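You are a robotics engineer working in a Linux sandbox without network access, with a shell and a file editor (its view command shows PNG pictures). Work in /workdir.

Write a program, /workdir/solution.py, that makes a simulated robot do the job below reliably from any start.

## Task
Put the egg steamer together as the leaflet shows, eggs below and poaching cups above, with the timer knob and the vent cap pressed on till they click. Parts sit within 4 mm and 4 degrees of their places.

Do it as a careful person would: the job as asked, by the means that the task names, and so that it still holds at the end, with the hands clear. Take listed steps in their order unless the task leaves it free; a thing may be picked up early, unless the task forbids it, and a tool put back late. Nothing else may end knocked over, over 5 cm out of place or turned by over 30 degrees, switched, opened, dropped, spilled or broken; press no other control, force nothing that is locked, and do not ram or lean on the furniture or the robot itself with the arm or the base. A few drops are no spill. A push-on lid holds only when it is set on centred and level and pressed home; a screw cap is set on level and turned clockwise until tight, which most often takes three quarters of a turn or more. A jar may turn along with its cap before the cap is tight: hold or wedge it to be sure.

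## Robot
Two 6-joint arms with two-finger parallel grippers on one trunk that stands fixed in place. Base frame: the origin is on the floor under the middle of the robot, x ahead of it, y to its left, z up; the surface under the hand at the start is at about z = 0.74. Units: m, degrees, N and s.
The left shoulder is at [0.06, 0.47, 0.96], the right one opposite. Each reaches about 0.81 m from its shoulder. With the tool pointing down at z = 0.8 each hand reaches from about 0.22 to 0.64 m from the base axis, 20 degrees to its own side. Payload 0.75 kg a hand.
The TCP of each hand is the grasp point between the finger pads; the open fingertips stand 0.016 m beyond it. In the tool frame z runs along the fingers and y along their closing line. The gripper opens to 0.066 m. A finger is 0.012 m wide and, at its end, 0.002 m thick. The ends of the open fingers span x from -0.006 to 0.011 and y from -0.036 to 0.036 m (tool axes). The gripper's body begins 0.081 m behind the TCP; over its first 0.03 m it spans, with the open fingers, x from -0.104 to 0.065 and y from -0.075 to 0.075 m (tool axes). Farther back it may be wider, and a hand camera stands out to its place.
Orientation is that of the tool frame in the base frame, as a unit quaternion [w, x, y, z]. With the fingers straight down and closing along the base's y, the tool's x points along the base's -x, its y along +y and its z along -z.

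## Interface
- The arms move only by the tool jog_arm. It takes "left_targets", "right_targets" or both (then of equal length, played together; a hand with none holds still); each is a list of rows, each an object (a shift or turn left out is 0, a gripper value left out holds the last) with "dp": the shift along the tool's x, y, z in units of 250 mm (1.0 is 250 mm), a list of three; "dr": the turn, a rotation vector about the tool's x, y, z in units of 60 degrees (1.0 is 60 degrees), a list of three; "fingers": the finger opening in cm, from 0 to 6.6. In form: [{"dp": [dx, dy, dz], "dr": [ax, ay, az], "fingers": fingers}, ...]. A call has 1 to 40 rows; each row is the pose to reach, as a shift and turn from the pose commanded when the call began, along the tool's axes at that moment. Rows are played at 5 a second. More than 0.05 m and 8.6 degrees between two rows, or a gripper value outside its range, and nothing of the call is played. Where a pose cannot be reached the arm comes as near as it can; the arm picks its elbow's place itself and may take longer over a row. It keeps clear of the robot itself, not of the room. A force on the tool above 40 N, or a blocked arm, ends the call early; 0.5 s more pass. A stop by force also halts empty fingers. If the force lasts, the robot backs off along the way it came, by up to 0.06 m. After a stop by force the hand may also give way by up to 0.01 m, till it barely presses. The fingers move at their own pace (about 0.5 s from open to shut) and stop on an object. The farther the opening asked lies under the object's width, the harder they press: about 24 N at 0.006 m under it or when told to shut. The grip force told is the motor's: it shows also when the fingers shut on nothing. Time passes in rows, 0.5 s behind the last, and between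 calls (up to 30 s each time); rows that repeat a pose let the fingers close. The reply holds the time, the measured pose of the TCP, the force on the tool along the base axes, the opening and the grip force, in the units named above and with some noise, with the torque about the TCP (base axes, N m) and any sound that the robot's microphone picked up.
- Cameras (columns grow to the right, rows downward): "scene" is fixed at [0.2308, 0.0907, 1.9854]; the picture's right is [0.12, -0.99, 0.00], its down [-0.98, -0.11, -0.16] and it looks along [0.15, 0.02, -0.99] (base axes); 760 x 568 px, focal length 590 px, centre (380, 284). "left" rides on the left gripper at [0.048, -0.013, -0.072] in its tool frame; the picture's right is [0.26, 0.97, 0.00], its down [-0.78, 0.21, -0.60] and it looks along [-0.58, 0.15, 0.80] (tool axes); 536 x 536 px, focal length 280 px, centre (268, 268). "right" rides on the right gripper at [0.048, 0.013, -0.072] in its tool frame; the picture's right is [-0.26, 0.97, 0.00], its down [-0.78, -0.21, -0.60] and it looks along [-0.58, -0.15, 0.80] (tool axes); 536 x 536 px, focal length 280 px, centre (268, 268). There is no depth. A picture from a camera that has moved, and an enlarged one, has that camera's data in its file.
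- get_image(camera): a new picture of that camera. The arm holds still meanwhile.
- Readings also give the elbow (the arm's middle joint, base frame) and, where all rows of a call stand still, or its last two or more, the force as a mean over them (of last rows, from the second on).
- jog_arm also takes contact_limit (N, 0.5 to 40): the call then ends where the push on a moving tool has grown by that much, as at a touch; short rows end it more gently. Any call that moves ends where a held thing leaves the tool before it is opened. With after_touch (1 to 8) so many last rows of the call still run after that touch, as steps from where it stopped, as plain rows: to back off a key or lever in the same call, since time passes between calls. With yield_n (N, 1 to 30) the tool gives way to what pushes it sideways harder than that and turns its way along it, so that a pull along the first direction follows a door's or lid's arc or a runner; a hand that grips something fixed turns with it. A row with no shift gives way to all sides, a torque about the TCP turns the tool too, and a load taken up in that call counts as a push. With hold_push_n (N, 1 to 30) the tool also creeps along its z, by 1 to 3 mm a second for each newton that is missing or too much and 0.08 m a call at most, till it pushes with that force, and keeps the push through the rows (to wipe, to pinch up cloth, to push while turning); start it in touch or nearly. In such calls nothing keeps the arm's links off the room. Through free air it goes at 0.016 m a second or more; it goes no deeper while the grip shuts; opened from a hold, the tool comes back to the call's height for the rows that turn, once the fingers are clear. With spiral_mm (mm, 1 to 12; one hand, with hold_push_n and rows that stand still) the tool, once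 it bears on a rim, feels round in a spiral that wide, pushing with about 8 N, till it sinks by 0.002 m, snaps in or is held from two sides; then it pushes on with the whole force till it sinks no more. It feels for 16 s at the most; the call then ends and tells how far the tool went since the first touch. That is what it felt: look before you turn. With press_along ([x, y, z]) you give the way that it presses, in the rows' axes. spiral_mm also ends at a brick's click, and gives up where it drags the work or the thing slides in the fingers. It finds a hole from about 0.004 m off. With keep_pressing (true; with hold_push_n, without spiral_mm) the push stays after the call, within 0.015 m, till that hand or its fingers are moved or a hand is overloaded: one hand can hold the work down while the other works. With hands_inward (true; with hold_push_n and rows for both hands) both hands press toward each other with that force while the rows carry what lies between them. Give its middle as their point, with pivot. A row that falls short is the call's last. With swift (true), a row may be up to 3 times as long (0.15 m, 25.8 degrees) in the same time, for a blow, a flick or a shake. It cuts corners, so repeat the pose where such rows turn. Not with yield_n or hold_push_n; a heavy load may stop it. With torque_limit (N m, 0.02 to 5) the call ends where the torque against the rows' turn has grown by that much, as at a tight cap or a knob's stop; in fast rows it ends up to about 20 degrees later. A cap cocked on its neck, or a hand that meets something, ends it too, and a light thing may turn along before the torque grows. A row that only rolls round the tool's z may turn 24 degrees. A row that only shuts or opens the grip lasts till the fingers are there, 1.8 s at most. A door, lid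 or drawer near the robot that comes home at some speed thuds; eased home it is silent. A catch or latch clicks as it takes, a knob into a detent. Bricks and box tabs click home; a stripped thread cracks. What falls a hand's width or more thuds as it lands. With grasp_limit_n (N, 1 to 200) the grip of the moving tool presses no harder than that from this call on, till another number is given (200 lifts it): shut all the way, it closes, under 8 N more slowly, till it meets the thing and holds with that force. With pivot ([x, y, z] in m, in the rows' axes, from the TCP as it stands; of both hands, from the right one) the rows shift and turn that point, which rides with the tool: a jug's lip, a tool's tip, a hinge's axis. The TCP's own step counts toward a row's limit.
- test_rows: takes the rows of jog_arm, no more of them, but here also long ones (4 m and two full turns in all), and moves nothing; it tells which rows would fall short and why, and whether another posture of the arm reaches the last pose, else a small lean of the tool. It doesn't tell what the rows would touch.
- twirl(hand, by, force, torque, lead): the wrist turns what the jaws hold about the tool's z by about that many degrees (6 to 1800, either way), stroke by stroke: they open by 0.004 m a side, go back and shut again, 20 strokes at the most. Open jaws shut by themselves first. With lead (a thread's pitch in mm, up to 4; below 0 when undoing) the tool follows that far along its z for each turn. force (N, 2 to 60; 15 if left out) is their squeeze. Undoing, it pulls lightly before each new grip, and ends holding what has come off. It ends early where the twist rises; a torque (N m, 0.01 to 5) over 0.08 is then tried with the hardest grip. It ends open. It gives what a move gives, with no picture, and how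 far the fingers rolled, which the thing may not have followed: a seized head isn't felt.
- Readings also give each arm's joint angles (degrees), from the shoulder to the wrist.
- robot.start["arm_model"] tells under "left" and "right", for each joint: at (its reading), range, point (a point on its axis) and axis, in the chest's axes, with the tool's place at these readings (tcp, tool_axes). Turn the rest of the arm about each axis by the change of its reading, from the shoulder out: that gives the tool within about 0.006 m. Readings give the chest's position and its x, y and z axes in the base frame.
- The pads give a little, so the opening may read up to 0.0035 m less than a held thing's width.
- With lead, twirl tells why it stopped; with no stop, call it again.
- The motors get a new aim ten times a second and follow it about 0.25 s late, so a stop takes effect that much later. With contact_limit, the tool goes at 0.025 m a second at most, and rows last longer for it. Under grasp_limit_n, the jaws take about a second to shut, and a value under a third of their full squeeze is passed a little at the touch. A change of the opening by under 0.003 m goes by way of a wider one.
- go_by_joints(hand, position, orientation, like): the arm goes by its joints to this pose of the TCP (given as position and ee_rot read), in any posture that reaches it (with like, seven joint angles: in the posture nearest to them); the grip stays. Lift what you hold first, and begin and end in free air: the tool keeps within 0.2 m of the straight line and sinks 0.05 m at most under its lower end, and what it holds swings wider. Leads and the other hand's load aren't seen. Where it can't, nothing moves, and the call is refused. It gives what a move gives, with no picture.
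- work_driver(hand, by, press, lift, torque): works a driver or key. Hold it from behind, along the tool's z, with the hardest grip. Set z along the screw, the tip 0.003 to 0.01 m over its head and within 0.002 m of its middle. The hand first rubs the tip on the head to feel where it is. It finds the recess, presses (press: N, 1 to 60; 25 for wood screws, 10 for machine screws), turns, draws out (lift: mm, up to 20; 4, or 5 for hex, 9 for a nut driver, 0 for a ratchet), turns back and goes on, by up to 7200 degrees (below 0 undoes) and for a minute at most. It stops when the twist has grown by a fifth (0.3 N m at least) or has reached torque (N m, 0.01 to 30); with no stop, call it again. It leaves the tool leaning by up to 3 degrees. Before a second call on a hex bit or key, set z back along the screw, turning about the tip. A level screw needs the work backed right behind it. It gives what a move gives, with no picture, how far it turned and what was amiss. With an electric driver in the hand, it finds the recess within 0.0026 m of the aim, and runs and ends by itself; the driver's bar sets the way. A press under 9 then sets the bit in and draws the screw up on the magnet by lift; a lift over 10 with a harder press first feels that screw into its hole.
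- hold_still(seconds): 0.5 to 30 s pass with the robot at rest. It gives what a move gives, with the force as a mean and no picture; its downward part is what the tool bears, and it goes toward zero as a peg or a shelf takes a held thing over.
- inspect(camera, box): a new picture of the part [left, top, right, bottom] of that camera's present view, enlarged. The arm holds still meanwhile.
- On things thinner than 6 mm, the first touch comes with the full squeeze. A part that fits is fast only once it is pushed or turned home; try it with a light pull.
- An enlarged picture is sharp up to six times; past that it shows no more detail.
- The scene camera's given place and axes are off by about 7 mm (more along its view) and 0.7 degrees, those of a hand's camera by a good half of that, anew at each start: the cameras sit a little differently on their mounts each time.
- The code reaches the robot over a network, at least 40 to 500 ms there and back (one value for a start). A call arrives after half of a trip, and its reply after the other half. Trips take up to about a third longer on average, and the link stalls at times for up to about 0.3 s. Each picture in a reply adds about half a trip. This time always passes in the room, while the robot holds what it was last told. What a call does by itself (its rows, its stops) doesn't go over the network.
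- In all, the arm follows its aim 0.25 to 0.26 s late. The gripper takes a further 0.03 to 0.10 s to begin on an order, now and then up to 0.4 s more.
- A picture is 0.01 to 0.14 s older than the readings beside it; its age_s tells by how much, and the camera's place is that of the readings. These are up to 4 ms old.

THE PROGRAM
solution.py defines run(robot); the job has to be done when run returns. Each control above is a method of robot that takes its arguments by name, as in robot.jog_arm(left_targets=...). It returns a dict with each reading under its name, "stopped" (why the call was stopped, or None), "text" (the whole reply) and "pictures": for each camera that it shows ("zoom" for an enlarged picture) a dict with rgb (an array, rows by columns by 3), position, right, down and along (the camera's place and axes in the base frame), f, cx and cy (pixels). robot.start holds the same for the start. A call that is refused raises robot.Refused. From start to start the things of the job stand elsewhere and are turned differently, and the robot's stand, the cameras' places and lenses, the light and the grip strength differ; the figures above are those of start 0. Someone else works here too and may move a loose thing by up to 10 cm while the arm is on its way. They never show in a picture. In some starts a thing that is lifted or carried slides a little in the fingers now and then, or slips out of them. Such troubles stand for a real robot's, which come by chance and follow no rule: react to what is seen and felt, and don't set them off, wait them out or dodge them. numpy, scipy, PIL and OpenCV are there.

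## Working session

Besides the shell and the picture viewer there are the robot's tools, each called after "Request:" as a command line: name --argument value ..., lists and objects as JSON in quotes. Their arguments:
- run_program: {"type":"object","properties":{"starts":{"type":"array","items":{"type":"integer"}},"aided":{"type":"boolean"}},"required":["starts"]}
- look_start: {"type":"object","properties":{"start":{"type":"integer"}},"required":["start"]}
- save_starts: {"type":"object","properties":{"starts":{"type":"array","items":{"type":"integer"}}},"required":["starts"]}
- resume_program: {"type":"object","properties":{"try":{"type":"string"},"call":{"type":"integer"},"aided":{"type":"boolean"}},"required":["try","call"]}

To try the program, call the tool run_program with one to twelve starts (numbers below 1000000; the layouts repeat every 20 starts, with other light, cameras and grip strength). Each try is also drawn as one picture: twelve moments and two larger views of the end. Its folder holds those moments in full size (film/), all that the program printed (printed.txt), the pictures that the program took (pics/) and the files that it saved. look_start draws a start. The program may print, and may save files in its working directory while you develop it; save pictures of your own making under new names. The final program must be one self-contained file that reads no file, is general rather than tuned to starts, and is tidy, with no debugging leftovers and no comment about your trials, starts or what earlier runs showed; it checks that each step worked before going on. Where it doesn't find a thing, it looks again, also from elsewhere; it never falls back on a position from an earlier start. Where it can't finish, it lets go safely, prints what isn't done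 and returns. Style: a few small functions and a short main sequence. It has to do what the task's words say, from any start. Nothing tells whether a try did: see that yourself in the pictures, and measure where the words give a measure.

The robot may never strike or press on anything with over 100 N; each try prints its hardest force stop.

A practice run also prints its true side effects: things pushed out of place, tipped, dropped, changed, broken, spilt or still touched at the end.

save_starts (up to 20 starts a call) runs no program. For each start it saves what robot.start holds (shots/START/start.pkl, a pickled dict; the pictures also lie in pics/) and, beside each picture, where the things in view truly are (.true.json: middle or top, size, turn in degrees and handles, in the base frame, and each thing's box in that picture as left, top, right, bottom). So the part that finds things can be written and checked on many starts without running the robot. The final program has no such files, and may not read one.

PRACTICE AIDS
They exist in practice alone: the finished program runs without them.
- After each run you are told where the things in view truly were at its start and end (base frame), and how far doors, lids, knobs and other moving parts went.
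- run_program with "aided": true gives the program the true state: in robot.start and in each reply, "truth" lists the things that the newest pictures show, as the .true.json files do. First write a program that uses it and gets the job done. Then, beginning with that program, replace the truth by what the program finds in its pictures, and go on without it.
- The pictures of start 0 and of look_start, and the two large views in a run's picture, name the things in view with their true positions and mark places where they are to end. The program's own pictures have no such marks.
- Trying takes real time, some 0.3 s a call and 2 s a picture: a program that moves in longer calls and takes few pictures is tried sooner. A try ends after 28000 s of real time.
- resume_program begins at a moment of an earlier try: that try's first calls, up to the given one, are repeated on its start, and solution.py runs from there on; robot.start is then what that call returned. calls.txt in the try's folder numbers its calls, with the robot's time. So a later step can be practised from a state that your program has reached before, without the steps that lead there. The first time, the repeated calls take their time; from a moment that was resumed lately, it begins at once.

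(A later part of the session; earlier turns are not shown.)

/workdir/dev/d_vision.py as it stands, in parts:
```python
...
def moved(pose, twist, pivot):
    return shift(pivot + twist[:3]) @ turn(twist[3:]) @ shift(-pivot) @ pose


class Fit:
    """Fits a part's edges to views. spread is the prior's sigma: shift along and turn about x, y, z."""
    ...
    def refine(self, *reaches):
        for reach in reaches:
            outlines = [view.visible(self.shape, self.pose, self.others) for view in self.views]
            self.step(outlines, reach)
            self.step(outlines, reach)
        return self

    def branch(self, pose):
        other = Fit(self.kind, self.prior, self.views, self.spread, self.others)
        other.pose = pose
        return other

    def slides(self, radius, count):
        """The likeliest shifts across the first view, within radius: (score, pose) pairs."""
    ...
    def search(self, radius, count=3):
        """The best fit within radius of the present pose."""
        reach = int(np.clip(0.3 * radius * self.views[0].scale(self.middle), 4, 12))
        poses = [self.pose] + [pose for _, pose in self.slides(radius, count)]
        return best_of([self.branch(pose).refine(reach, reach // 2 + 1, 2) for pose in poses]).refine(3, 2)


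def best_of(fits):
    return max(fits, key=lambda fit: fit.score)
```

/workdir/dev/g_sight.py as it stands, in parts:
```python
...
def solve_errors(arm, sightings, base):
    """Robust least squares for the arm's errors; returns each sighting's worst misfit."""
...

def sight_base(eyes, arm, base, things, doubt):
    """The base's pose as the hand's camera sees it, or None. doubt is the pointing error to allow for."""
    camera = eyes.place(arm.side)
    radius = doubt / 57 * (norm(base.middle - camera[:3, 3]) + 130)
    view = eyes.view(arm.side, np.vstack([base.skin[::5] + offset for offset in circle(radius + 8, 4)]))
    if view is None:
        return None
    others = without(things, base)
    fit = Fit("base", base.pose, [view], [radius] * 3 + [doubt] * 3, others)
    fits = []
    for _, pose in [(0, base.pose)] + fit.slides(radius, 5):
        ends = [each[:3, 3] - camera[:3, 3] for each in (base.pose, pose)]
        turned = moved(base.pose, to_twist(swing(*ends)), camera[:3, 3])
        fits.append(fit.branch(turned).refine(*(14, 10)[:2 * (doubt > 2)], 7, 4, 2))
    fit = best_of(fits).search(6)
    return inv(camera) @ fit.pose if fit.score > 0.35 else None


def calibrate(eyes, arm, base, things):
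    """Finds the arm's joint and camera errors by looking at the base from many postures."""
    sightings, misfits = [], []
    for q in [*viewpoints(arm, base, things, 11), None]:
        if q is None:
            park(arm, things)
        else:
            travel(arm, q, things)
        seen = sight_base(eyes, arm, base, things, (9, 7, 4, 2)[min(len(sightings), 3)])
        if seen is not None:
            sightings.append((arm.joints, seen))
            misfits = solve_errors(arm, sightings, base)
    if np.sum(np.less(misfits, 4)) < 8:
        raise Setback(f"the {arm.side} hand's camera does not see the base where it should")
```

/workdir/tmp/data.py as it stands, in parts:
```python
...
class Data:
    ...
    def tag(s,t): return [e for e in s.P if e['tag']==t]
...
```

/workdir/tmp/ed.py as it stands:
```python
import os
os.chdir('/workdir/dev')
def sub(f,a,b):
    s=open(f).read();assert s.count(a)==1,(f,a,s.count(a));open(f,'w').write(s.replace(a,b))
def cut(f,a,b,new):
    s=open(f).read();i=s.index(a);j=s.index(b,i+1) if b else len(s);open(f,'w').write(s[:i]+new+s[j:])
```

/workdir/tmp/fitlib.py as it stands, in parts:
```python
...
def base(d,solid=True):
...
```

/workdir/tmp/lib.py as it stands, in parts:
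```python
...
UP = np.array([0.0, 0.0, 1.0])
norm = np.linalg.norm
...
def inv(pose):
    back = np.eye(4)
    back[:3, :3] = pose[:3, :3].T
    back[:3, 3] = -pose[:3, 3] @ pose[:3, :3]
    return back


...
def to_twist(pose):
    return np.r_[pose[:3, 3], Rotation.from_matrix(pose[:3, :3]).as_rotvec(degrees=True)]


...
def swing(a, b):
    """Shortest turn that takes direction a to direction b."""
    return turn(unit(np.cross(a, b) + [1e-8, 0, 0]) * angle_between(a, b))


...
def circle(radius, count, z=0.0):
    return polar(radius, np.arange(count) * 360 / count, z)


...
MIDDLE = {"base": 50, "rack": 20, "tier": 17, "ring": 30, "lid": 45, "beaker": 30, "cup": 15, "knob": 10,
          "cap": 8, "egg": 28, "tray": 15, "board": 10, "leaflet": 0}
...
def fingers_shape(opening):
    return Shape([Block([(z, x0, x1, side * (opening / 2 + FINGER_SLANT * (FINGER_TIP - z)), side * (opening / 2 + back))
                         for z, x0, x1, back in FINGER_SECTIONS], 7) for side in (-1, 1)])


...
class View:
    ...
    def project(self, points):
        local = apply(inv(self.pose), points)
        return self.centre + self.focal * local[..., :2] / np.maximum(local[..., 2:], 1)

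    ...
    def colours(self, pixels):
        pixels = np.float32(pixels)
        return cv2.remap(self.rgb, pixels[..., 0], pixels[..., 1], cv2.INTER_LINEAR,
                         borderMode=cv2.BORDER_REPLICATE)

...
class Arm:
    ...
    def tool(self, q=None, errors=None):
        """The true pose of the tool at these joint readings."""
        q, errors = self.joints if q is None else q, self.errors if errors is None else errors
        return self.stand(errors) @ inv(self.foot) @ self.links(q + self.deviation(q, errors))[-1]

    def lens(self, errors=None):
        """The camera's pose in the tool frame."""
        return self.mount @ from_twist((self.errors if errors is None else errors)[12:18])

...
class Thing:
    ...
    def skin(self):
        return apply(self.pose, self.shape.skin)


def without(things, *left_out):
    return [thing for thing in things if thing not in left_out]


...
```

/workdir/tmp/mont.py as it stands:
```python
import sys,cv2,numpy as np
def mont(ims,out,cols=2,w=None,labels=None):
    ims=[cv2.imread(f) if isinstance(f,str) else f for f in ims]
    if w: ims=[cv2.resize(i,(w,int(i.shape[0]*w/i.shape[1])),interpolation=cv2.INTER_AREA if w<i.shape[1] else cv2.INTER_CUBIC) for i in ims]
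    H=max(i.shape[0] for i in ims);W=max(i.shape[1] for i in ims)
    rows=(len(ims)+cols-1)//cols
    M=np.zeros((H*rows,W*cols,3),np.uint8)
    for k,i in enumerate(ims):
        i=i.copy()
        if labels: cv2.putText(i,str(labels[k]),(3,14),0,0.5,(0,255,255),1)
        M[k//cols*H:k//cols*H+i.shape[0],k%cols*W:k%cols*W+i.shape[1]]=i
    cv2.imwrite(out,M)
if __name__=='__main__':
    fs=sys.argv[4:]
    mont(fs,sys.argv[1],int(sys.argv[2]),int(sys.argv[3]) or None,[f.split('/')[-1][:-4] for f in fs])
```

```bash
cd /workdir/tmp && cat > e1.py <<'E'
from ed import *
sub('d_vision.py','''        return best_of([self.branch(pose).refine(reach, reach // 2 + 1, 2) for pose in poses]).refine(3, 2)
''','''        return best_of([self.branch(pose).refine(reach, reach // 2 + 1, 2) for pose in poses]).refine(3, 2)

    def shake(self, *jolts):
        """Leaves a false optimum, if this is one, by trying these turns about the part's own axes."""
        best, pivot = self, UP * MIDDLE[self.kind]
        for _ in range(3):
            tried = best_of([self.branch(best.pose @ moved(np.eye(4), np.r_[0, 0, 0, jolt] * sign, pivot)).refine(9, 5, 3, 2)
                             for jolt in jolts for sign in (-1, 1)])
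            if tried.score < best.score + 0.01:
                break
            best = tried
        return best
''')
cut('g_sight.py','def sight_base','def calibrate','''def sight_base(view, base, things, doubt):
    """The base's pose as a hand's camera sees it, or None. doubt is the pointing error to allow for."""
    eye = view.pose[:3, 3]
    fit = Fit("base", base.pose, [view], [40, 40, 40, 8, 8, 8], without(things, base))
    fits = []
    for _, pose in [(0, base.pose)] + fit.slides(doubt / 57 * (norm(base.middle - eye) + 130), 5):
        turned = moved(base.pose, to_twist(swing(base.pose[:3, 3] - eye, pose[:3, 3] - eye)), eye)
        fits.append(fit.branch(turned).refine(*(14, 10)[:2 * (doubt > 2)], 7, 4, 2))
    fit = best_of(fits).search(6).shake((4, 0, 0), (0, 4, 0), (0, 0, 5))
    return inv(view.pose) @ fit.pose if fit.score > 0.4 else None


''')
sub('g_sight.py','''        seen = sight_base(eyes, arm, base, things, (9, 7, 4, 2)[min(len(sightings), 3)])
''','''        doubt = (9, 8, 5, 3, 2)[min(len(sightings), 4)]
        view = eyes.view(arm.side, np.vstack([base.skin[::5] + offset for offset in circle(8 + 9 * doubt, 4)]))
        seen = view and sight_base(view, base, things, doubt)
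''')
E
python e1.py; cat > c4.py <<'E'
from data import *
for n in map(int,sys.argv[1:]):
    d=Data(n)
    for k,arm in enumerate(d.arms):
        E=[e for e in d.tag('') if e['cam']==arm.side];S=[];er=np.zeros(22);t0=time.time();sc=[]
        for e in E:
            v=d.view(e);arm.errors=er;v.pose=arm.tool()@arm.lens();v.blockers=[(fingers_shape(66),arm.tool())]
            seen=sight_base(v,d.base,[],(9,8,5,3,2)[min(len(S),4)])
            if seen is not None:
                S.append((arm.joints,seen));w=solve_errors(arm,S,d.base);er=arm.errors;sc.append(int(100*Fit('base',v.pose@seen,[v],[9]*6).refine(2).score))
        print(n,arm.side,len(S),w,sc,er[:8],round(time.time()-t0),flush=True)
E
python c4.py 20 21 22 23 24 25 > o1.txt & sleep 2; NOCAT=1 python c4.py 26 27 28 29 30 31 > o2.txt; wait; cat o1.txt o2.txt
```

```text
20 left 12 [0.9 0.8 0.7 0.4 1.2 1.4 0.9 0.7 0.6 0.8 0.7 0.7] [70, 66, 69, 68, 68, 70, 65, 73, 74, 78, 71, 67] [-1.7 -0.3 -0.3  2.5  2.1 -2.6 14.4 -4.8] 12
20 right 12 [0.8 0.7 0.4 1.  1.4 0.6 0.8 0.8 0.7 0.6 1.  1. ] [56, 53, 54, 59, 61, 64, 57, 61, 65, 60, 56, 55] [-1.1  0.2  0.5  0.4  1.   1.  -2.9 -3.1] 12
21 left 12 [0.3 0.4 0.4 0.3 0.8 0.3 0.3 0.6 0.6 0.5 0.3 0.2] [72, 68, 64, 68, 70, 70, 64, 67, 71, 79, 72, 62] [ 0.5 -0.2  0.  -1.6  0.9  0.2  1.3  6.9] 11
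21 right 12 [0.9 1.2 0.3 0.3 1.  0.6 1.3 0.4 1.  0.4 0.5 1. ] [59, 64, 63, 62, 57, 59, 67, 65, 61, 64, 65, 61] [-0.5 -0.1  0.3  1.5 -0.3 -2.3 -0.6  4.4] 12
22 left 12 [0.9 0.5 0.6 0.7 1.2 0.8 0.6 0.7 0.7 1.3 1.  0.8] [56, 54, 54, 59, 60, 62, 57, 57, 59, 71, 63, 54] [-0.3 -0.2 -0.2  0.3 -2.   0.7 -8.6 -4.7] 11
22 right 12 [0.5 0.3 0.3 0.4 0.6 0.3 0.3 0.2 0.3 0.3 0.2 0.6] [73, 67, 74, 71, 70, 77, 73, 78, 68, 76, 77, 76] [-0.3  0.1 -0.2  0.3  1.6  3.  -0.  -5.6] 12
23 left 12 [0.4 0.6 0.4 0.4 0.2 0.4 0.4 0.6 0.7 0.2 0.4 0.3] [70, 71, 76, 76, 74, 69, 73, 74, 75, 73, 67, 70] [ 0.2  0.2  0.1 -1.4  0.3  1.5 -1.1  7.2] 11
23 right 12 [0.7 0.7 0.3 0.6 0.8 0.5 0.6 1.  0.4 0.7 0.4 0.8] [68, 71, 74, 75, 72, 77, 70, 74, 72, 73, 73, 73] [ 0.5  0.3  0.1 -2.7  0.9 -2.8 -2.7  9. ] 12
24 left 12 [0.4 0.5 0.5 0.4 0.7 0.4 0.6 0.6 0.9 0.2 0.3 0.4] [66, 62, 73, 72, 70, 69, 74, 72, 73, 74, 69, 63] [ 0.8 -0.2 -0.7 -2.3  0.4 -0.5 -6.5  2.7] 12
24 right 12 [0.6 0.2 0.6 0.4 0.5 0.7 0.5 0.5 0.5 0.4 0.6 0.5] [75, 73, 67, 70, 74, 76, 72, 75, 73, 76, 73, 74] [-1.   0.1  0.3  3.  -0.3  2.4 -4.2 -1.5] 12
25 left 12 [0.4 0.3 0.3 0.7 1.3 0.2 0.5 0.4 0.3 0.6 0.5 0.4] [73, 71, 67, 72, 72, 72, 68, 70, 76, 80, 73, 67] [-0.3  0.   0.   1.8  0.3 -0.7 -3.2  2.2] 11
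25 right 12 [0.3 0.3 0.9 0.6 0.6 0.4 0.5 0.2 0.7 0.3 0.2 0.5] [74, 78, 75, 78, 70, 72, 81, 77, 71, 78, 79, 77] [ 0.7  0.1 -0.1 -1.4 -0.3 -5.  -2.2  4.5] 12
26 left 12 [0.7 1.  1.6 0.5 0.7 0.7 0.7 1.2 0.6 0.6 0.8 0.6] [58, 58, 60, 68, 65, 72, 63, 65, 72, 68, 64, 63] [-1.1 -0.3 -0.2  2.2  1.2 -0.1  9.4  1.7] 12
26 right 12 [1.1 3.3 0.6 0.3 0.8 1.1 0.5 0.5 1.1 0.9 1.5 1.6] [69, 76, 74, 72, 72, 75, 75, 71, 68, 68, 77, 72] [-0.2  0.2  0.3 -0.8 -2.7  1.3 -8.2  4.4] 12
27 left 12 [0.9 0.3 0.5 0.4 0.9 1.2 0.9 0.2 0.5 0.7 0.5 0.3] [66, 65, 64, 70, 70, 68, 67, 70, 75, 70, 71, 62] [ 0.7 -0.2  0.1 -1.5  0.5 -2.4 -4.6  2.2] 11
27 right 12 [0.5 0.4 0.4 1.6 0.4 0.3 0.2 0.4 0.4 0.5 0.6 0.5] [69, 67, 72, 70, 67, 72, 75, 75, 64, 68, 74, 70] [-0.2 -0.2  0.2  1.2 -1.9 -1.5 -8.2 -0.1] 12
28 left 12 [0.6 0.7 0.4 0.7 0.6 0.8 0.5 0.7 0.5 0.4 0.3 0.5] [61, 62, 58, 66, 69, 65, 59, 61, 68, 75, 68, 55] [-0.8 -0.  -0.   3.1  0.4 -3.9 -4.  -4.3] 11
28 right 12 [0.5 0.5 0.3 0.6 0.5 2.4 0.7 0.8 0.3 0.3 0.4 0.7] [69, 73, 73, 74, 73, 77, 69, 65, 67, 74, 75, 70] [-0.1 -0.3  0.3  0.9  0.9 -0.5  1.8 -2.2] 12
29 left 12 [1.6 1.6 1.4 0.7 0.8 1.4 0.9 3.2 0.9 0.8 0.6 0.9] [54, 55, 65, 60, 58, 65, 67, 62, 61, 66, 66, 55] [-0.7 -0.3  0.1  3.   2.7 -3.  -0.2 -2.4] 12
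29 right 12 [0.9 0.6 0.3 0.3 0.9 0.2 0.8 0.4 0.4 1.3 0.4 0.6] [68, 65, 72, 71, 62, 65, 72, 70, 67, 71, 72, 69] [  0.6  -0.3  -0.3  -1.   -0.9  -1.4 -10.2   0.6] 12
30 left 12 [0.5 0.8 1.6 0.7 1.  1.1 0.8 0.5 1.  0.6 0.7 0.5] [70, 64, 69, 74, 73, 74, 69, 70, 71, 71, 66, 61] [ -1.3  -0.2   0.1   3.2  -2.7   0.4 -10.7  -1.3] 12
30 right 12 [0.5 1.1 0.4 0.2 0.3 1.2 0.2 1.2 0.6 0.3 0.4 0.7] [69, 64, 72, 71, 69, 74, 71, 75, 76, 69, 74, 72] [-0.7 -0.  -0.1  1.5 -0.1 -0.7 -6.4 -1.6] 12
31 left 12 [0.8 0.6 0.6 0.7 0.6 1.2 0.7 0.8 1.  0.6 0.6 0.6] [62, 65, 69, 70, 68, 68, 71, 71, 65, 71, 68, 60] [-0.1 -0.3 -0.3 -0.   1.9  4.7 -5.5 -0.8] 12
31 right 12 [0.9 0.4 0.5 0.4 0.2 0.3 0.3 0.2 0.6 0.4 0.7 0.6] [76, 77, 69, 73, 78, 79, 76, 77, 73, 77, 73, 77] [ 0.2  0.2 -0.  -0.9  0.4 -1.4 -9.6 -0.4] 11
```

```bash
cd /workdir && cat dev/[a-g]_*.py dev/x7.py > solution.py
```

```text
(no output)
```

Request:
run_program --starts '[32,33,34,35,36,37,38,39]' --aided true

```text
start 32: the program ran to its end; ended at 166 s after 108 calls; force stops 0; side effects: none; picture: runs/011_start32/film.png
truly, at the start (base frame, m): steamer base middle [0.62, 0.119, 0.772], turned -91.0 degrees; egg rack middle [0.362, 0.403, 0.778], turned 165.0 degrees; brown egg middle [0.703, 0.26, 0.76], turned 83.0 degrees; brown egg middle [0.422, 0.189, 0.781], turned -90.0 degrees; brown egg middle [0.422, 0.123, 0.781], turned -90.0 degrees; brown egg middle [0.348, -0.057, 0.778], turned 53.0 degrees; brown egg middle [0.526, -0.129, 0.76], turned -155.0 degrees; steam ring middle [0.616, 0.513, 0.78], turned -155.0 degrees; poaching tier middle [0.417, -0.28, 0.778], turned -90.0 degrees; poaching cup middle [0.302, 0.197, 0.763], turned 53.0 degrees; poaching cup middle [0.603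, 0.288, 0.755], turned -9.0 degrees; poaching cup middle [0.354, 0.116, 0.765], turned 124.0 degrees; poaching cup middle [0.451, -0.081, 0.765], turned 179.0 degrees; domed lid middle [0.613, -0.28, 0.796], turned -90.0 degrees; water beaker middle [0.426, -0.142, 0.78], turned -159.0 degrees; vent cap middle [0.316, -0.148, 0.754], turned 176.0 degrees
truly, at the end (base frame, m): steamer base middle [0.62, 0.119, 0.772], turned -91.0 degrees; egg rack middle [0.362, 0.403, 0.778], turned 165.0 degrees; brown egg middle [0.703, 0.26, 0.76], turned 83.0 degrees; brown egg middle [0.422, 0.189, 0.781], turned -90.0 degrees; brown egg middle [0.422, 0.123, 0.781], turned -90.0 degrees; brown egg middle [0.348, -0.057, 0.778], turned 53.0 degrees; brown egg middle [0.526, -0.129, 0.76], turned -155.0 degrees; steam ring middle [0.616, 0.513, 0.78], turned -155.0 degrees; poaching tier middle [0.417, -0.28, 0.778], turned -90.0 degrees; poaching cup middle [0.302, 0.197, 0.763], turned 53.0 degrees; poaching cup middle [0.603, 0.288, 0.755], turned -9.0 degrees; poaching cup middle [0.354, 0.116, 0.765], turned 124.0 degrees; poaching cup middle [0.451, -0.081, 0.765], turned 179.0 degrees; domed lid middle [0.613, -0.28, 0.796], turned -90.0 degrees; water beaker middle [0.426, -0.142, 0.78], turned -159.0 degrees; vent cap middle [0.316, -0.148, 0.754], turned 176.0 degrees

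start 33: the program ran to its end; ended at 207 s after 107 calls; force stops 0; side effects: none; picture: runs/011_start33/film.png
truly, at the start (base frame, m): steamer base middle [0.58, 0.095, 0.772], turned -90.0 degrees; egg rack middle [0.398, 0.552, 0.781], turned -18.0 degrees; brown egg middle [0.691, 0.333, 0.768], turned -7.0 degrees; brown egg middle [0.397, 0.417, 0.778], turned -136.0 degrees; brown egg middle [0.606, 0.268, 0.768], turned 31.0 degrees; brown egg middle [0.407, 0.116, 0.781], turned -91.0 degrees; brown egg middle [0.399, -0.066, 0.778], turned -165.0 degrees; steam ring middle [0.611, 0.54, 0.78], turned -111.0 degrees; poaching tier middle [0.389, -0.283, 0.778], turned 3.0 degrees; poaching cup middle [0.282, 0.342, 0.761], turned -108.0 degrees; poaching cup middle [0.516, 0.295, 0.755], turned 76.0 degrees; poaching cup middle [0.34, 0.16, 0.765], turned -91.0 degrees; poaching cup middle [0.338, 0.082, 0.765], turned -91.0 degrees; domed lid middle [0.62, -0.23, 0.796], turned -90.0 degrees; water beaker middle [0.494, -0.133, 0.78], turned 89.0 degrees; vent cap middle [0.353, -0.154, 0.758], turned -50.0 degrees
truly, at the end (base frame, m): steamer base middle [0.58, 0.095, 0.772], turned -90.0 degrees; egg rack middle [0.398, 0.552, 0.781], turned -18.0 degrees; brown egg middle [0.691, 0.333, 0.768], turned -7.0 degrees; brown egg middle [0.397, 0.417, 0.778], turned -136.0 degrees; brown egg middle [0.606, 0.268, 0.768], turned 31.0 degrees; brown egg middle [0.407, 0.116, 0.781], turned -91.0 degrees; brown egg middle [0.399, -0.066, 0.778], turned -165.0 degrees; steam ring middle [0.611, 0.54, 0.78], turned -111.0 degrees; poaching tier middle [0.389, -0.283, 0.778], turned 3.0 degrees; poaching cup middle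 [0.282, 0.342, 0.761], turned -108.0 degrees; poaching cup middle [0.516, 0.295, 0.755], turned 76.0 degrees; poaching cup middle [0.34, 0.16, 0.765], turned -91.0 degrees; poaching cup middle [0.338, 0.082, 0.765], turned -91.0 degrees; domed lid middle [0.62, -0.23, 0.796], turned -90.0 degrees; water beaker middle [0.494, -0.133, 0.78], turned 89.0 degrees; vent cap middle [0.353, -0.154, 0.758], turned -50.0 degrees

start 34: the program ran to its end; ended at 174 s after 110 calls; force stops 0; side effects: none; picture: runs/011_start34/film.png
truly, at the start (base frame, m): steamer base middle [0.594, -0.096, 0.772], turned 77.0 degrees; egg rack middle [0.406, 0.313, 0.781], turned -171.0 degrees; brown egg middle [0.587, 0.248, 0.778], turned -47.0 degrees; brown egg middle [0.412, 0.099, 0.781], turned -88.0 degrees; brown egg middle [0.414, 0.033, 0.781], turned -88.0 degrees; brown egg middle [0.417, -0.033, 0.781], turned -88.0 degrees; brown egg middle [0.624, 0.13, 0.768], turned -34.0 degrees; steam ring middle [0.608, 0.394, 0.78], turned 11.0 degrees; poaching tier middle [0.428, -0.376, 0.778], turned -89.0 degrees; poaching cup middle [0.341, 0.162, 0.765], turned -88.0 degrees; poaching cup middle [0.344, 0.084, 0.765], turned -88.0 degrees; poaching cup middle [0.304, -0.002, 0.762], turned 14.0 degrees; poaching cup middle [0.334, -0.117, 0.765], turned -83.0 degrees; domed lid middle [0.624, -0.373, 0.796], turned -89.0 degrees; water beaker middle [0.511, 0.154, 0.77], turned -112.0 degrees; vent cap middle [0.398, -0.22, 0.758], turned -58.0 degrees
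truly, at the end (base frame, m): steamer base middle [0.594, -0.096, 0.772], turned 77.0 degrees; egg rack middle [0.406, 0.313, 0.781], turned -171.0 degrees; brown egg middle [0.587, 0.248, 0.778], turned -47.0 degrees; brown egg middle [0.412, 0.099, 0.781], turned -88.0 degrees; brown egg middle [0.414, 0.033, 0.781], turned -88.0 degrees; brown egg middle [0.417, -0.033, 0.781], turned -88.0 degrees; brown egg middle [0.624, 0.13, 0.768], turned -34.0 degrees; steam ring middle [0.608, 0.394, 0.78], turned 11.0 degrees; poaching tier middle [0.428, -0.376, 0.778], turned -89.0 degrees; poaching cup middle [0.341, 0.162, 0.765], turned -88.0 degrees; poaching cup middle [0.344, 0.084, 0.765], turned -88.0 degrees; poaching cup middle [0.304, -0.002, 0.762], turned 14.0 degrees; poaching cup middle [0.334, -0.117, 0.765], turned -83.0 degrees; domed lid middle [0.624, -0.373, 0.796], turned -89.0 degrees; water beaker middle [0.511, 0.154, 0.77], turned -112.0 degrees; vent cap middle [0.398, -0.22, 0.758], turned -58.0 degrees

start 35: the program ran to its end; ended at 193 s after 110 calls; force stops 0; side effects: none; picture: runs/011_start35/film.png
truly, at the start (base frame, m): steamer base middle [0.629, -0.093, 0.772], turned 96.0 degrees; egg rack middle [0.385, 0.29, 0.781], turned -34.0 degrees; brown egg middle [0.435, 0.044, 0.781], turned -93.0 degrees; brown egg middle [0.359, -0.065, 0.778], turned -95.0 degrees; brown egg middle [0.429, -0.088, 0.781], turned -93.0 degrees; brown egg middle [0.518, -0.194, 0.76], turned -44.0 degrees; brown egg middle [0.336, -0.161, 0.778], turned 156.0 degrees; steam ring middle [0.62, 0.299, 0.78], turned 117.0 degrees; poaching tier middle [0.417, -0.48, 0.778], turned -90.0 degrees; poaching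 cup middle [0.41, 0.137, 0.765], turned -174.0 degrees; poaching cup middle [0.352, 0.007, 0.765], turned -169.0 degrees; poaching cup middle [0.305, 0.117, 0.76], turned 112.0 degrees; poaching cup middle [0.32, -0.312, 0.765], turned -56.0 degrees; domed lid middle [0.613, -0.48, 0.796], turned -90.0 degrees; water beaker middle [0.533, -0.346, 0.77], turned 80.0 degrees; vent cap middle [0.607, -0.269, 0.748], turned 134.0 degrees
truly, at the end (base frame, m): steamer base middle [0.629, -0.093, 0.772], turned 96.0 degrees; egg rack middle [0.385, 0.29, 0.781], turned -34.0 degrees; brown egg middle [0.435, 0.044, 0.781], turned -93.0 degrees; brown egg middle [0.359, -0.065, 0.778], turned -95.0 degrees; brown egg middle [0.429, -0.088, 0.781], turned -93.0 degrees; brown egg middle [0.518, -0.194, 0.76], turned -44.0 degrees; brown egg middle [0.336, -0.161, 0.778], turned 156.0 degrees; steam ring middle [0.62, 0.299, 0.78], turned 117.0 degrees; poaching tier middle [0.417, -0.48, 0.778], turned -90.0 degrees; poaching cup middle [0.41, 0.137, 0.765], turned -174.0 degrees; poaching cup middle [0.352, 0.007, 0.765], turned -169.0 degrees; poaching cup middle [0.305, 0.117, 0.76], turned 112.0 degrees; poaching cup middle [0.32, -0.312, 0.765], turned -56.0 degrees; domed lid middle [0.613, -0.48, 0.796], turned -90.0 degrees; water beaker middle [0.533, -0.346, 0.77], turned 80.0 degrees; vent cap middle [0.607, -0.269, 0.748], turned 134.0 degrees

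start 36: the program ran to its end; ended at 169 s after 107 calls; force stops 0; side effects: none; picture: runs/011_start36/film.png
truly, at the start (base frame, m): steamer base middle [0.58, -0.055, 0.772], turned -90.0 degrees; egg rack middle [0.386, 0.365, 0.781], turned 75.0 degrees; brown egg middle [0.655, 0.202, 0.76], turned 125.0 degrees; brown egg middle [0.513, 0.149, 0.76], turned 53.0 degrees; brown egg middle [0.486, -0.234, 0.767], turned -101.0 degrees; brown egg middle [0.426, -0.055, 0.781], turned -88.0 degrees; brown egg middle [0.428, -0.121, 0.781], turned -88.0 degrees; steam ring middle [0.614, 0.403, 0.78], turned 104.0 degrees; poaching tier middle [0.415, -0.41, 0.778], turned -88.0 degrees; poaching cup middle [0.402, 0.211, 0.761], turned 152.0 degrees; poaching cup middle [0.474, 0.107, 0.755], turned 0.0 degrees; poaching cup middle [0.329, -0.012, 0.765], turned 109.0 degrees; poaching cup middle [0.308, 0.081, 0.761], turned -168.0 degrees; domed lid middle [0.628, -0.332, 0.796], turned 94.0 degrees; water beaker middle [0.362, -0.167, 0.78], turned -88.0 degrees; vent cap middle [0.422, 0.075, 0.758], turned -78.0 degrees
truly, at the end (base frame, m): steamer base middle [0.58, -0.055, 0.772], turned -90.0 degrees; egg rack middle [0.386, 0.365, 0.781], turned 75.0 degrees; brown egg middle [0.655, 0.202, 0.76], turned 125.0 degrees; brown egg middle [0.513, 0.149, 0.76], turned 53.0 degrees; brown egg middle [0.486, -0.234, 0.767], turned -101.0 degrees; brown egg middle [0.426, -0.055, 0.781], turned -88.0 degrees; brown egg middle [0.428, -0.121, 0.781], turned -88.0 degrees; steam ring middle [0.614, 0.403, 0.78], turned 104.0 degrees; poaching tier middle [0.415, -0.41, 0.778], turned -88.0 degrees; poaching cup middle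 [0.402, 0.211, 0.761], turned 152.0 degrees; poaching cup middle [0.474, 0.107, 0.755], turned 0.0 degrees; poaching cup middle [0.329, -0.012, 0.765], turned 109.0 degrees; poaching cup middle [0.308, 0.081, 0.761], turned -168.0 degrees; domed lid middle [0.628, -0.332, 0.796], turned 94.0 degrees; water beaker middle [0.362, -0.167, 0.78], turned -88.0 degrees; vent cap middle [0.422, 0.075, 0.758], turned -78.0 degrees

start 37: the program ran to its end; ended at 156 s after 106 calls; force stops 0; side effects: none; picture: runs/011_start37/film.png
truly, at the start (base frame, m): steamer base middle [0.58, -0.055, 0.772], turned -90.0 degrees; egg rack middle [0.379, 0.372, 0.781], turned 109.0 degrees; brown egg middle [0.472, 0.122, 0.767], turned -140.0 degrees; brown egg middle [0.375, 0.063, 0.774], turned -131.0 degrees; brown egg middle [0.532, -0.26, 0.761], turned -40.0 degrees; brown egg middle [0.463, -0.264, 0.764], turned 104.0 degrees; brown egg middle [0.527, 0.148, 0.76], turned -88.0 degrees; steam ring middle [0.615, 0.299, 0.78], turned -162.0 degrees; poaching tier middle [0.386, -0.391, 0.778], turned -3.0 degrees; poaching cup middle [0.455, 0.211, 0.763], turned 151.0 degrees; poaching cup middle [0.304, 0.176, 0.76], turned 121.0 degrees; poaching cup middle [0.354, -0.001, 0.765], turned -90.0 degrees; poaching cup middle [0.354, -0.079, 0.765], turned -90.0 degrees; domed lid middle [0.613, -0.38, 0.796], turned -90.0 degrees; water beaker middle [0.339, -0.225, 0.78], turned -57.0 degrees; vent cap middle [0.619, -0.234, 0.748], turned 100.0 degrees
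truly, at the end (base frame, m): steamer base middle [0.58, -0.055, 0.772], turned -90.0 degrees; egg rack middle [0.379, 0.372, 0.781], turned 109.0 degrees; brown egg middle [0.472, 0.122, 0.767], turned -140.0 degrees; brown egg middle [0.375, 0.063, 0.774], turned -131.0 degrees; brown egg middle [0.532, -0.26, 0.761], turned -40.0 degrees; brown egg middle [0.463, -0.264, 0.764], turned 104.0 degrees; brown egg middle [0.527, 0.148, 0.76], turned -88.0 degrees; steam ring middle [0.615, 0.299, 0.78], turned -162.0 degrees; poaching tier middle [0.386, -0.391, 0.778], turned -3.0 degrees; poaching cup middle [0.455, 0.211, 0.763], turned 151.0 degrees; poaching cup middle [0.304, 0.176, 0.76], turned 121.0 degrees; poaching cup middle [0.354, -0.001, 0.765], turned -90.0 degrees; poaching cup middle [0.354, -0.079, 0.765], turned -90.0 degrees; domed lid middle [0.613, -0.38, 0.796], turned -90.0 degrees; water beaker middle [0.339, -0.225, 0.78], turned -57.0 degrees; vent cap middle [0.619, -0.234, 0.748], turned 100.0 degrees

start 38: the program ran to its end; ended at 171 s after 109 calls; force stops 0; side effects: none; picture: runs/011_start38/film.png
truly, at the start (base frame, m): steamer base middle [0.58, 0.045, 0.772], turned -90.0 degrees; egg rack middle [0.403, 0.454, 0.781], turned 56.0 degrees; brown egg middle [0.548, 0.33, 0.778], turned 98.0 degrees; brown egg middle [0.682, 0.289, 0.76], turned 39.0 degrees; brown egg middle [0.61, 0.258, 0.768], turned 174.0 degrees; brown egg middle [0.492, -0.086, 0.76], turned -19.0 degrees; brown egg middle [0.487, 0.206, 0.76], turned -174.0 degrees; steam ring middle [0.625, 0.483, 0.78], turned -168.0 degrees; poaching tier middle [0.417, -0.28, 0.778], turned -90.0 degrees; poaching cup middle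 [0.31, 0.283, 0.762], turned 99.0 degrees; poaching cup middle [0.354, 0.177, 0.765], turned -90.0 degrees; poaching cup middle [0.344, -0.13, 0.765], turned 128.0 degrees; poaching cup middle [0.335, 0.027, 0.765], turned 92.0 degrees; domed lid middle [0.613, -0.28, 0.796], turned -90.0 degrees; water beaker middle [0.301, 0.103, 0.77], turned 56.0 degrees; vent cap middle [0.625, -0.154, 0.748], turned 54.0 degrees
truly, at the end (base frame, m): steamer base middle [0.58, 0.045, 0.772], turned -90.0 degrees; egg rack middle [0.403, 0.454, 0.781], turned 56.0 degrees; brown egg middle [0.548, 0.33, 0.778], turned 98.0 degrees; brown egg middle [0.682, 0.289, 0.76], turned 39.0 degrees; brown egg middle [0.61, 0.258, 0.768], turned 174.0 degrees; brown egg middle [0.492, -0.086, 0.76], turned -19.0 degrees; brown egg middle [0.487, 0.206, 0.76], turned -174.0 degrees; steam ring middle [0.625, 0.483, 0.78], turned -168.0 degrees; poaching tier middle [0.417, -0.28, 0.778], turned -90.0 degrees; poaching cup middle [0.31, 0.283, 0.762], turned 99.0 degrees; poaching cup middle [0.354, 0.177, 0.765], turned -90.0 degrees; poaching cup middle [0.344, -0.13, 0.765], turned 128.0 degrees; poaching cup middle [0.335, 0.027, 0.765], turned 92.0 degrees; domed lid middle [0.613, -0.28, 0.796], turned -90.0 degrees; water beaker middle [0.301, 0.103, 0.77], turned 56.0 degrees; vent cap middle [0.625, -0.154, 0.748], turned 54.0 degrees

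start 39: the program ran to its end; ended at 197 s after 108 calls; force stops 0; side effects: none; picture: runs/011_start39/film.png
truly, at the start (base frame, m): steamer base middle [0.57, -0.161, 0.772], turned -89.0 degrees; egg rack middle [0.412, 0.274, 0.781], turned 35.0 degrees; brown egg middle [0.54, 0.064, 0.76], turned -94.0 degrees; brown egg middle [0.35, -0.006, 0.778], turned -84.0 degrees; brown egg middle [0.653, 0.09, 0.76], turned -164.0 degrees; brown egg middle [0.423, -0.278, 0.778], turned -171.0 degrees; brown egg middle [0.414, -0.217, 0.781], turned -90.0 degrees; steam ring middle [0.621, 0.243, 0.78], turned -88.0 degrees; poaching tier middle [0.417, -0.48, 0.778], turned -90.0 degrees; poaching cup middle [0.323, 0.073, 0.765], turned -54.0 degrees; poaching cup middle [0.475, 0.044, 0.755], turned 10.0 degrees; poaching cup middle [0.346, -0.109, 0.765], turned -90.0 degrees; poaching cup middle [0.346, -0.187, 0.765], turned -90.0 degrees; domed lid middle [0.613, -0.48, 0.796], turned -90.0 degrees; water beaker middle [0.331, -0.257, 0.78], turned 14.0 degrees; vent cap middle [0.711, -0.277, 0.748], turned -157.0 degrees
truly, at the end (base frame, m): steamer base middle [0.57, -0.161, 0.772], turned -89.0 degrees; egg rack middle [0.412, 0.274, 0.781], turned 35.0 degrees; brown egg middle [0.54, 0.064, 0.76], turned -94.0 degrees; brown egg middle [0.35, -0.006, 0.778], turned -84.0 degrees; brown egg middle [0.653, 0.09, 0.76], turned -164.0 degrees; brown egg middle [0.423, -0.278, 0.778], turned -171.0 degrees; brown egg middle [0.414, -0.217, 0.781], turned -90.0 degrees; steam ring middle [0.621, 0.243, 0.78], turned -88.0 degrees; poaching tier middle [0.417, -0.48, 0.778], turned -90.0 degrees; poaching cup middle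 [0.323, 0.073, 0.765], turned -54.0 degrees; poaching cup middle [0.475, 0.044, 0.755], turned 10.0 degrees; poaching cup middle [0.346, -0.109, 0.765], turned -90.0 degrees; poaching cup middle [0.346, -0.187, 0.765], turned -90.0 degrees; domed lid middle [0.613, -0.48, 0.796], turned -90.0 degrees; water beaker middle [0.331, -0.257, 0.78], turned 14.0 degrees; vent cap middle [0.711, -0.277, 0.748], turned -157.0 degrees
```

```bash
cd /workdir; for i in 32 33 34 35 36 37 38 39; do grep -B1 -E "^(left|right|SETB)" runs/011_start$i/out.txt | grep -v -E "^(left|right|--)"; done; cd tmp; cat > v1.py <<'E'
from data import *
def plan_map(v,z=765,pitch=2):
    xs=np.arange(790,200,-pitch);ys=np.arange(680,-680,-pitch)
    P=np.stack(np.broadcast_arrays(xs[:,None],ys[None],z),-1).astype(float)
    return v.colours(v.project(P))
ims=[]
for n in range(20,40):
    d=Data(n);ims.append(np.uint8(np.clip(plan_map(d.view(d.tag('whole')[0]))-8,0,255))[:,:,::-1])
mont(ims[:10],'a.png',2,680,range(20,30));mont(ims[10:],'b.png',2,680,range(30,40))
E
rm a.png b.png; python v1.py
```

```text
   [0.8 0.6 1.4 1.1 1.1 0.3 1.  1.2 1.  1.2 0.9 0.5] 0.1 77.8
   [0.6 0.7 0.4 0.8 0.3 0.3 0.4 0.2 0.2 0.5 0.2 0.4] 0.1 159.8
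   [1.2 0.5 0.8 1.2 0.7 0.9 0.3 1.1 0.6 0.6 0.3 0.5] 0.1 92.2
   [0.9 0.3 0.6 0.7 0.9 1.3 0.4 1.  0.8 0.8 0.4 0.6] 0.1 176.7
   [0.6 0.6 0.2 0.8 0.4 0.5 0.7 0.7 0.6 0.4 0.9 0.5] 0.1 94.3
   [0.6 0.4 0.9 0.6 0.4 0.4 0.4 0.7 0.8 1.  0.8 0.4] 0.1 168.4
   [1.2 0.6 0.4 0.7 0.9 1.3 1.  0.4 0.3 0.4 0.4 0.7] 0.1 97.1
   [0.5 1.2 1.3 0.7 0.8 1.1 0.7 1.1 1.7 0.9 1.1 0.6] 0.1 180.2
   [0.5 0.3 0.4 0.5 0.5 0.8 0.2 0.4 0.7 0.4 0.3 0.3] 0.1 81.0
   [0.6 0.3 0.5 1.5 0.3 0.4 0.5 0.7 1.  0.4 0.8 0.6] 0.1 157.5
   [1.3 0.5 0.8 0.6 0.3 0.2 0.4 0.3 0.7 0.5 0.3 0.5] 0.1 71.5
   [0.5 0.6 0.4 0.5 0.4 1.  0.3 0.5 0.5 0.4 0.8 0.6] 0.1 147.1
   [0.6 0.3 0.7 0.5 0.8 0.4 0.8 0.7 0.5 0.3 0.6 0.6] 0.1 79.8
   [0.5 0.6 0.6 0.3 0.5 0.4 1.  0.5 0.7 0.3 0.5 1. ] 0.1 162.7
   [0.4 0.8 0.3 0.4 0.5 0.4 1.1 0.6 0.6 0.9 0.4 0.4] 0.1 88.9
   [0.8 1.1 0.8 0.7 0.8 0.7 0.3 0.8 0.5 0.2 0.5 0.8] 0.1 178.0
```

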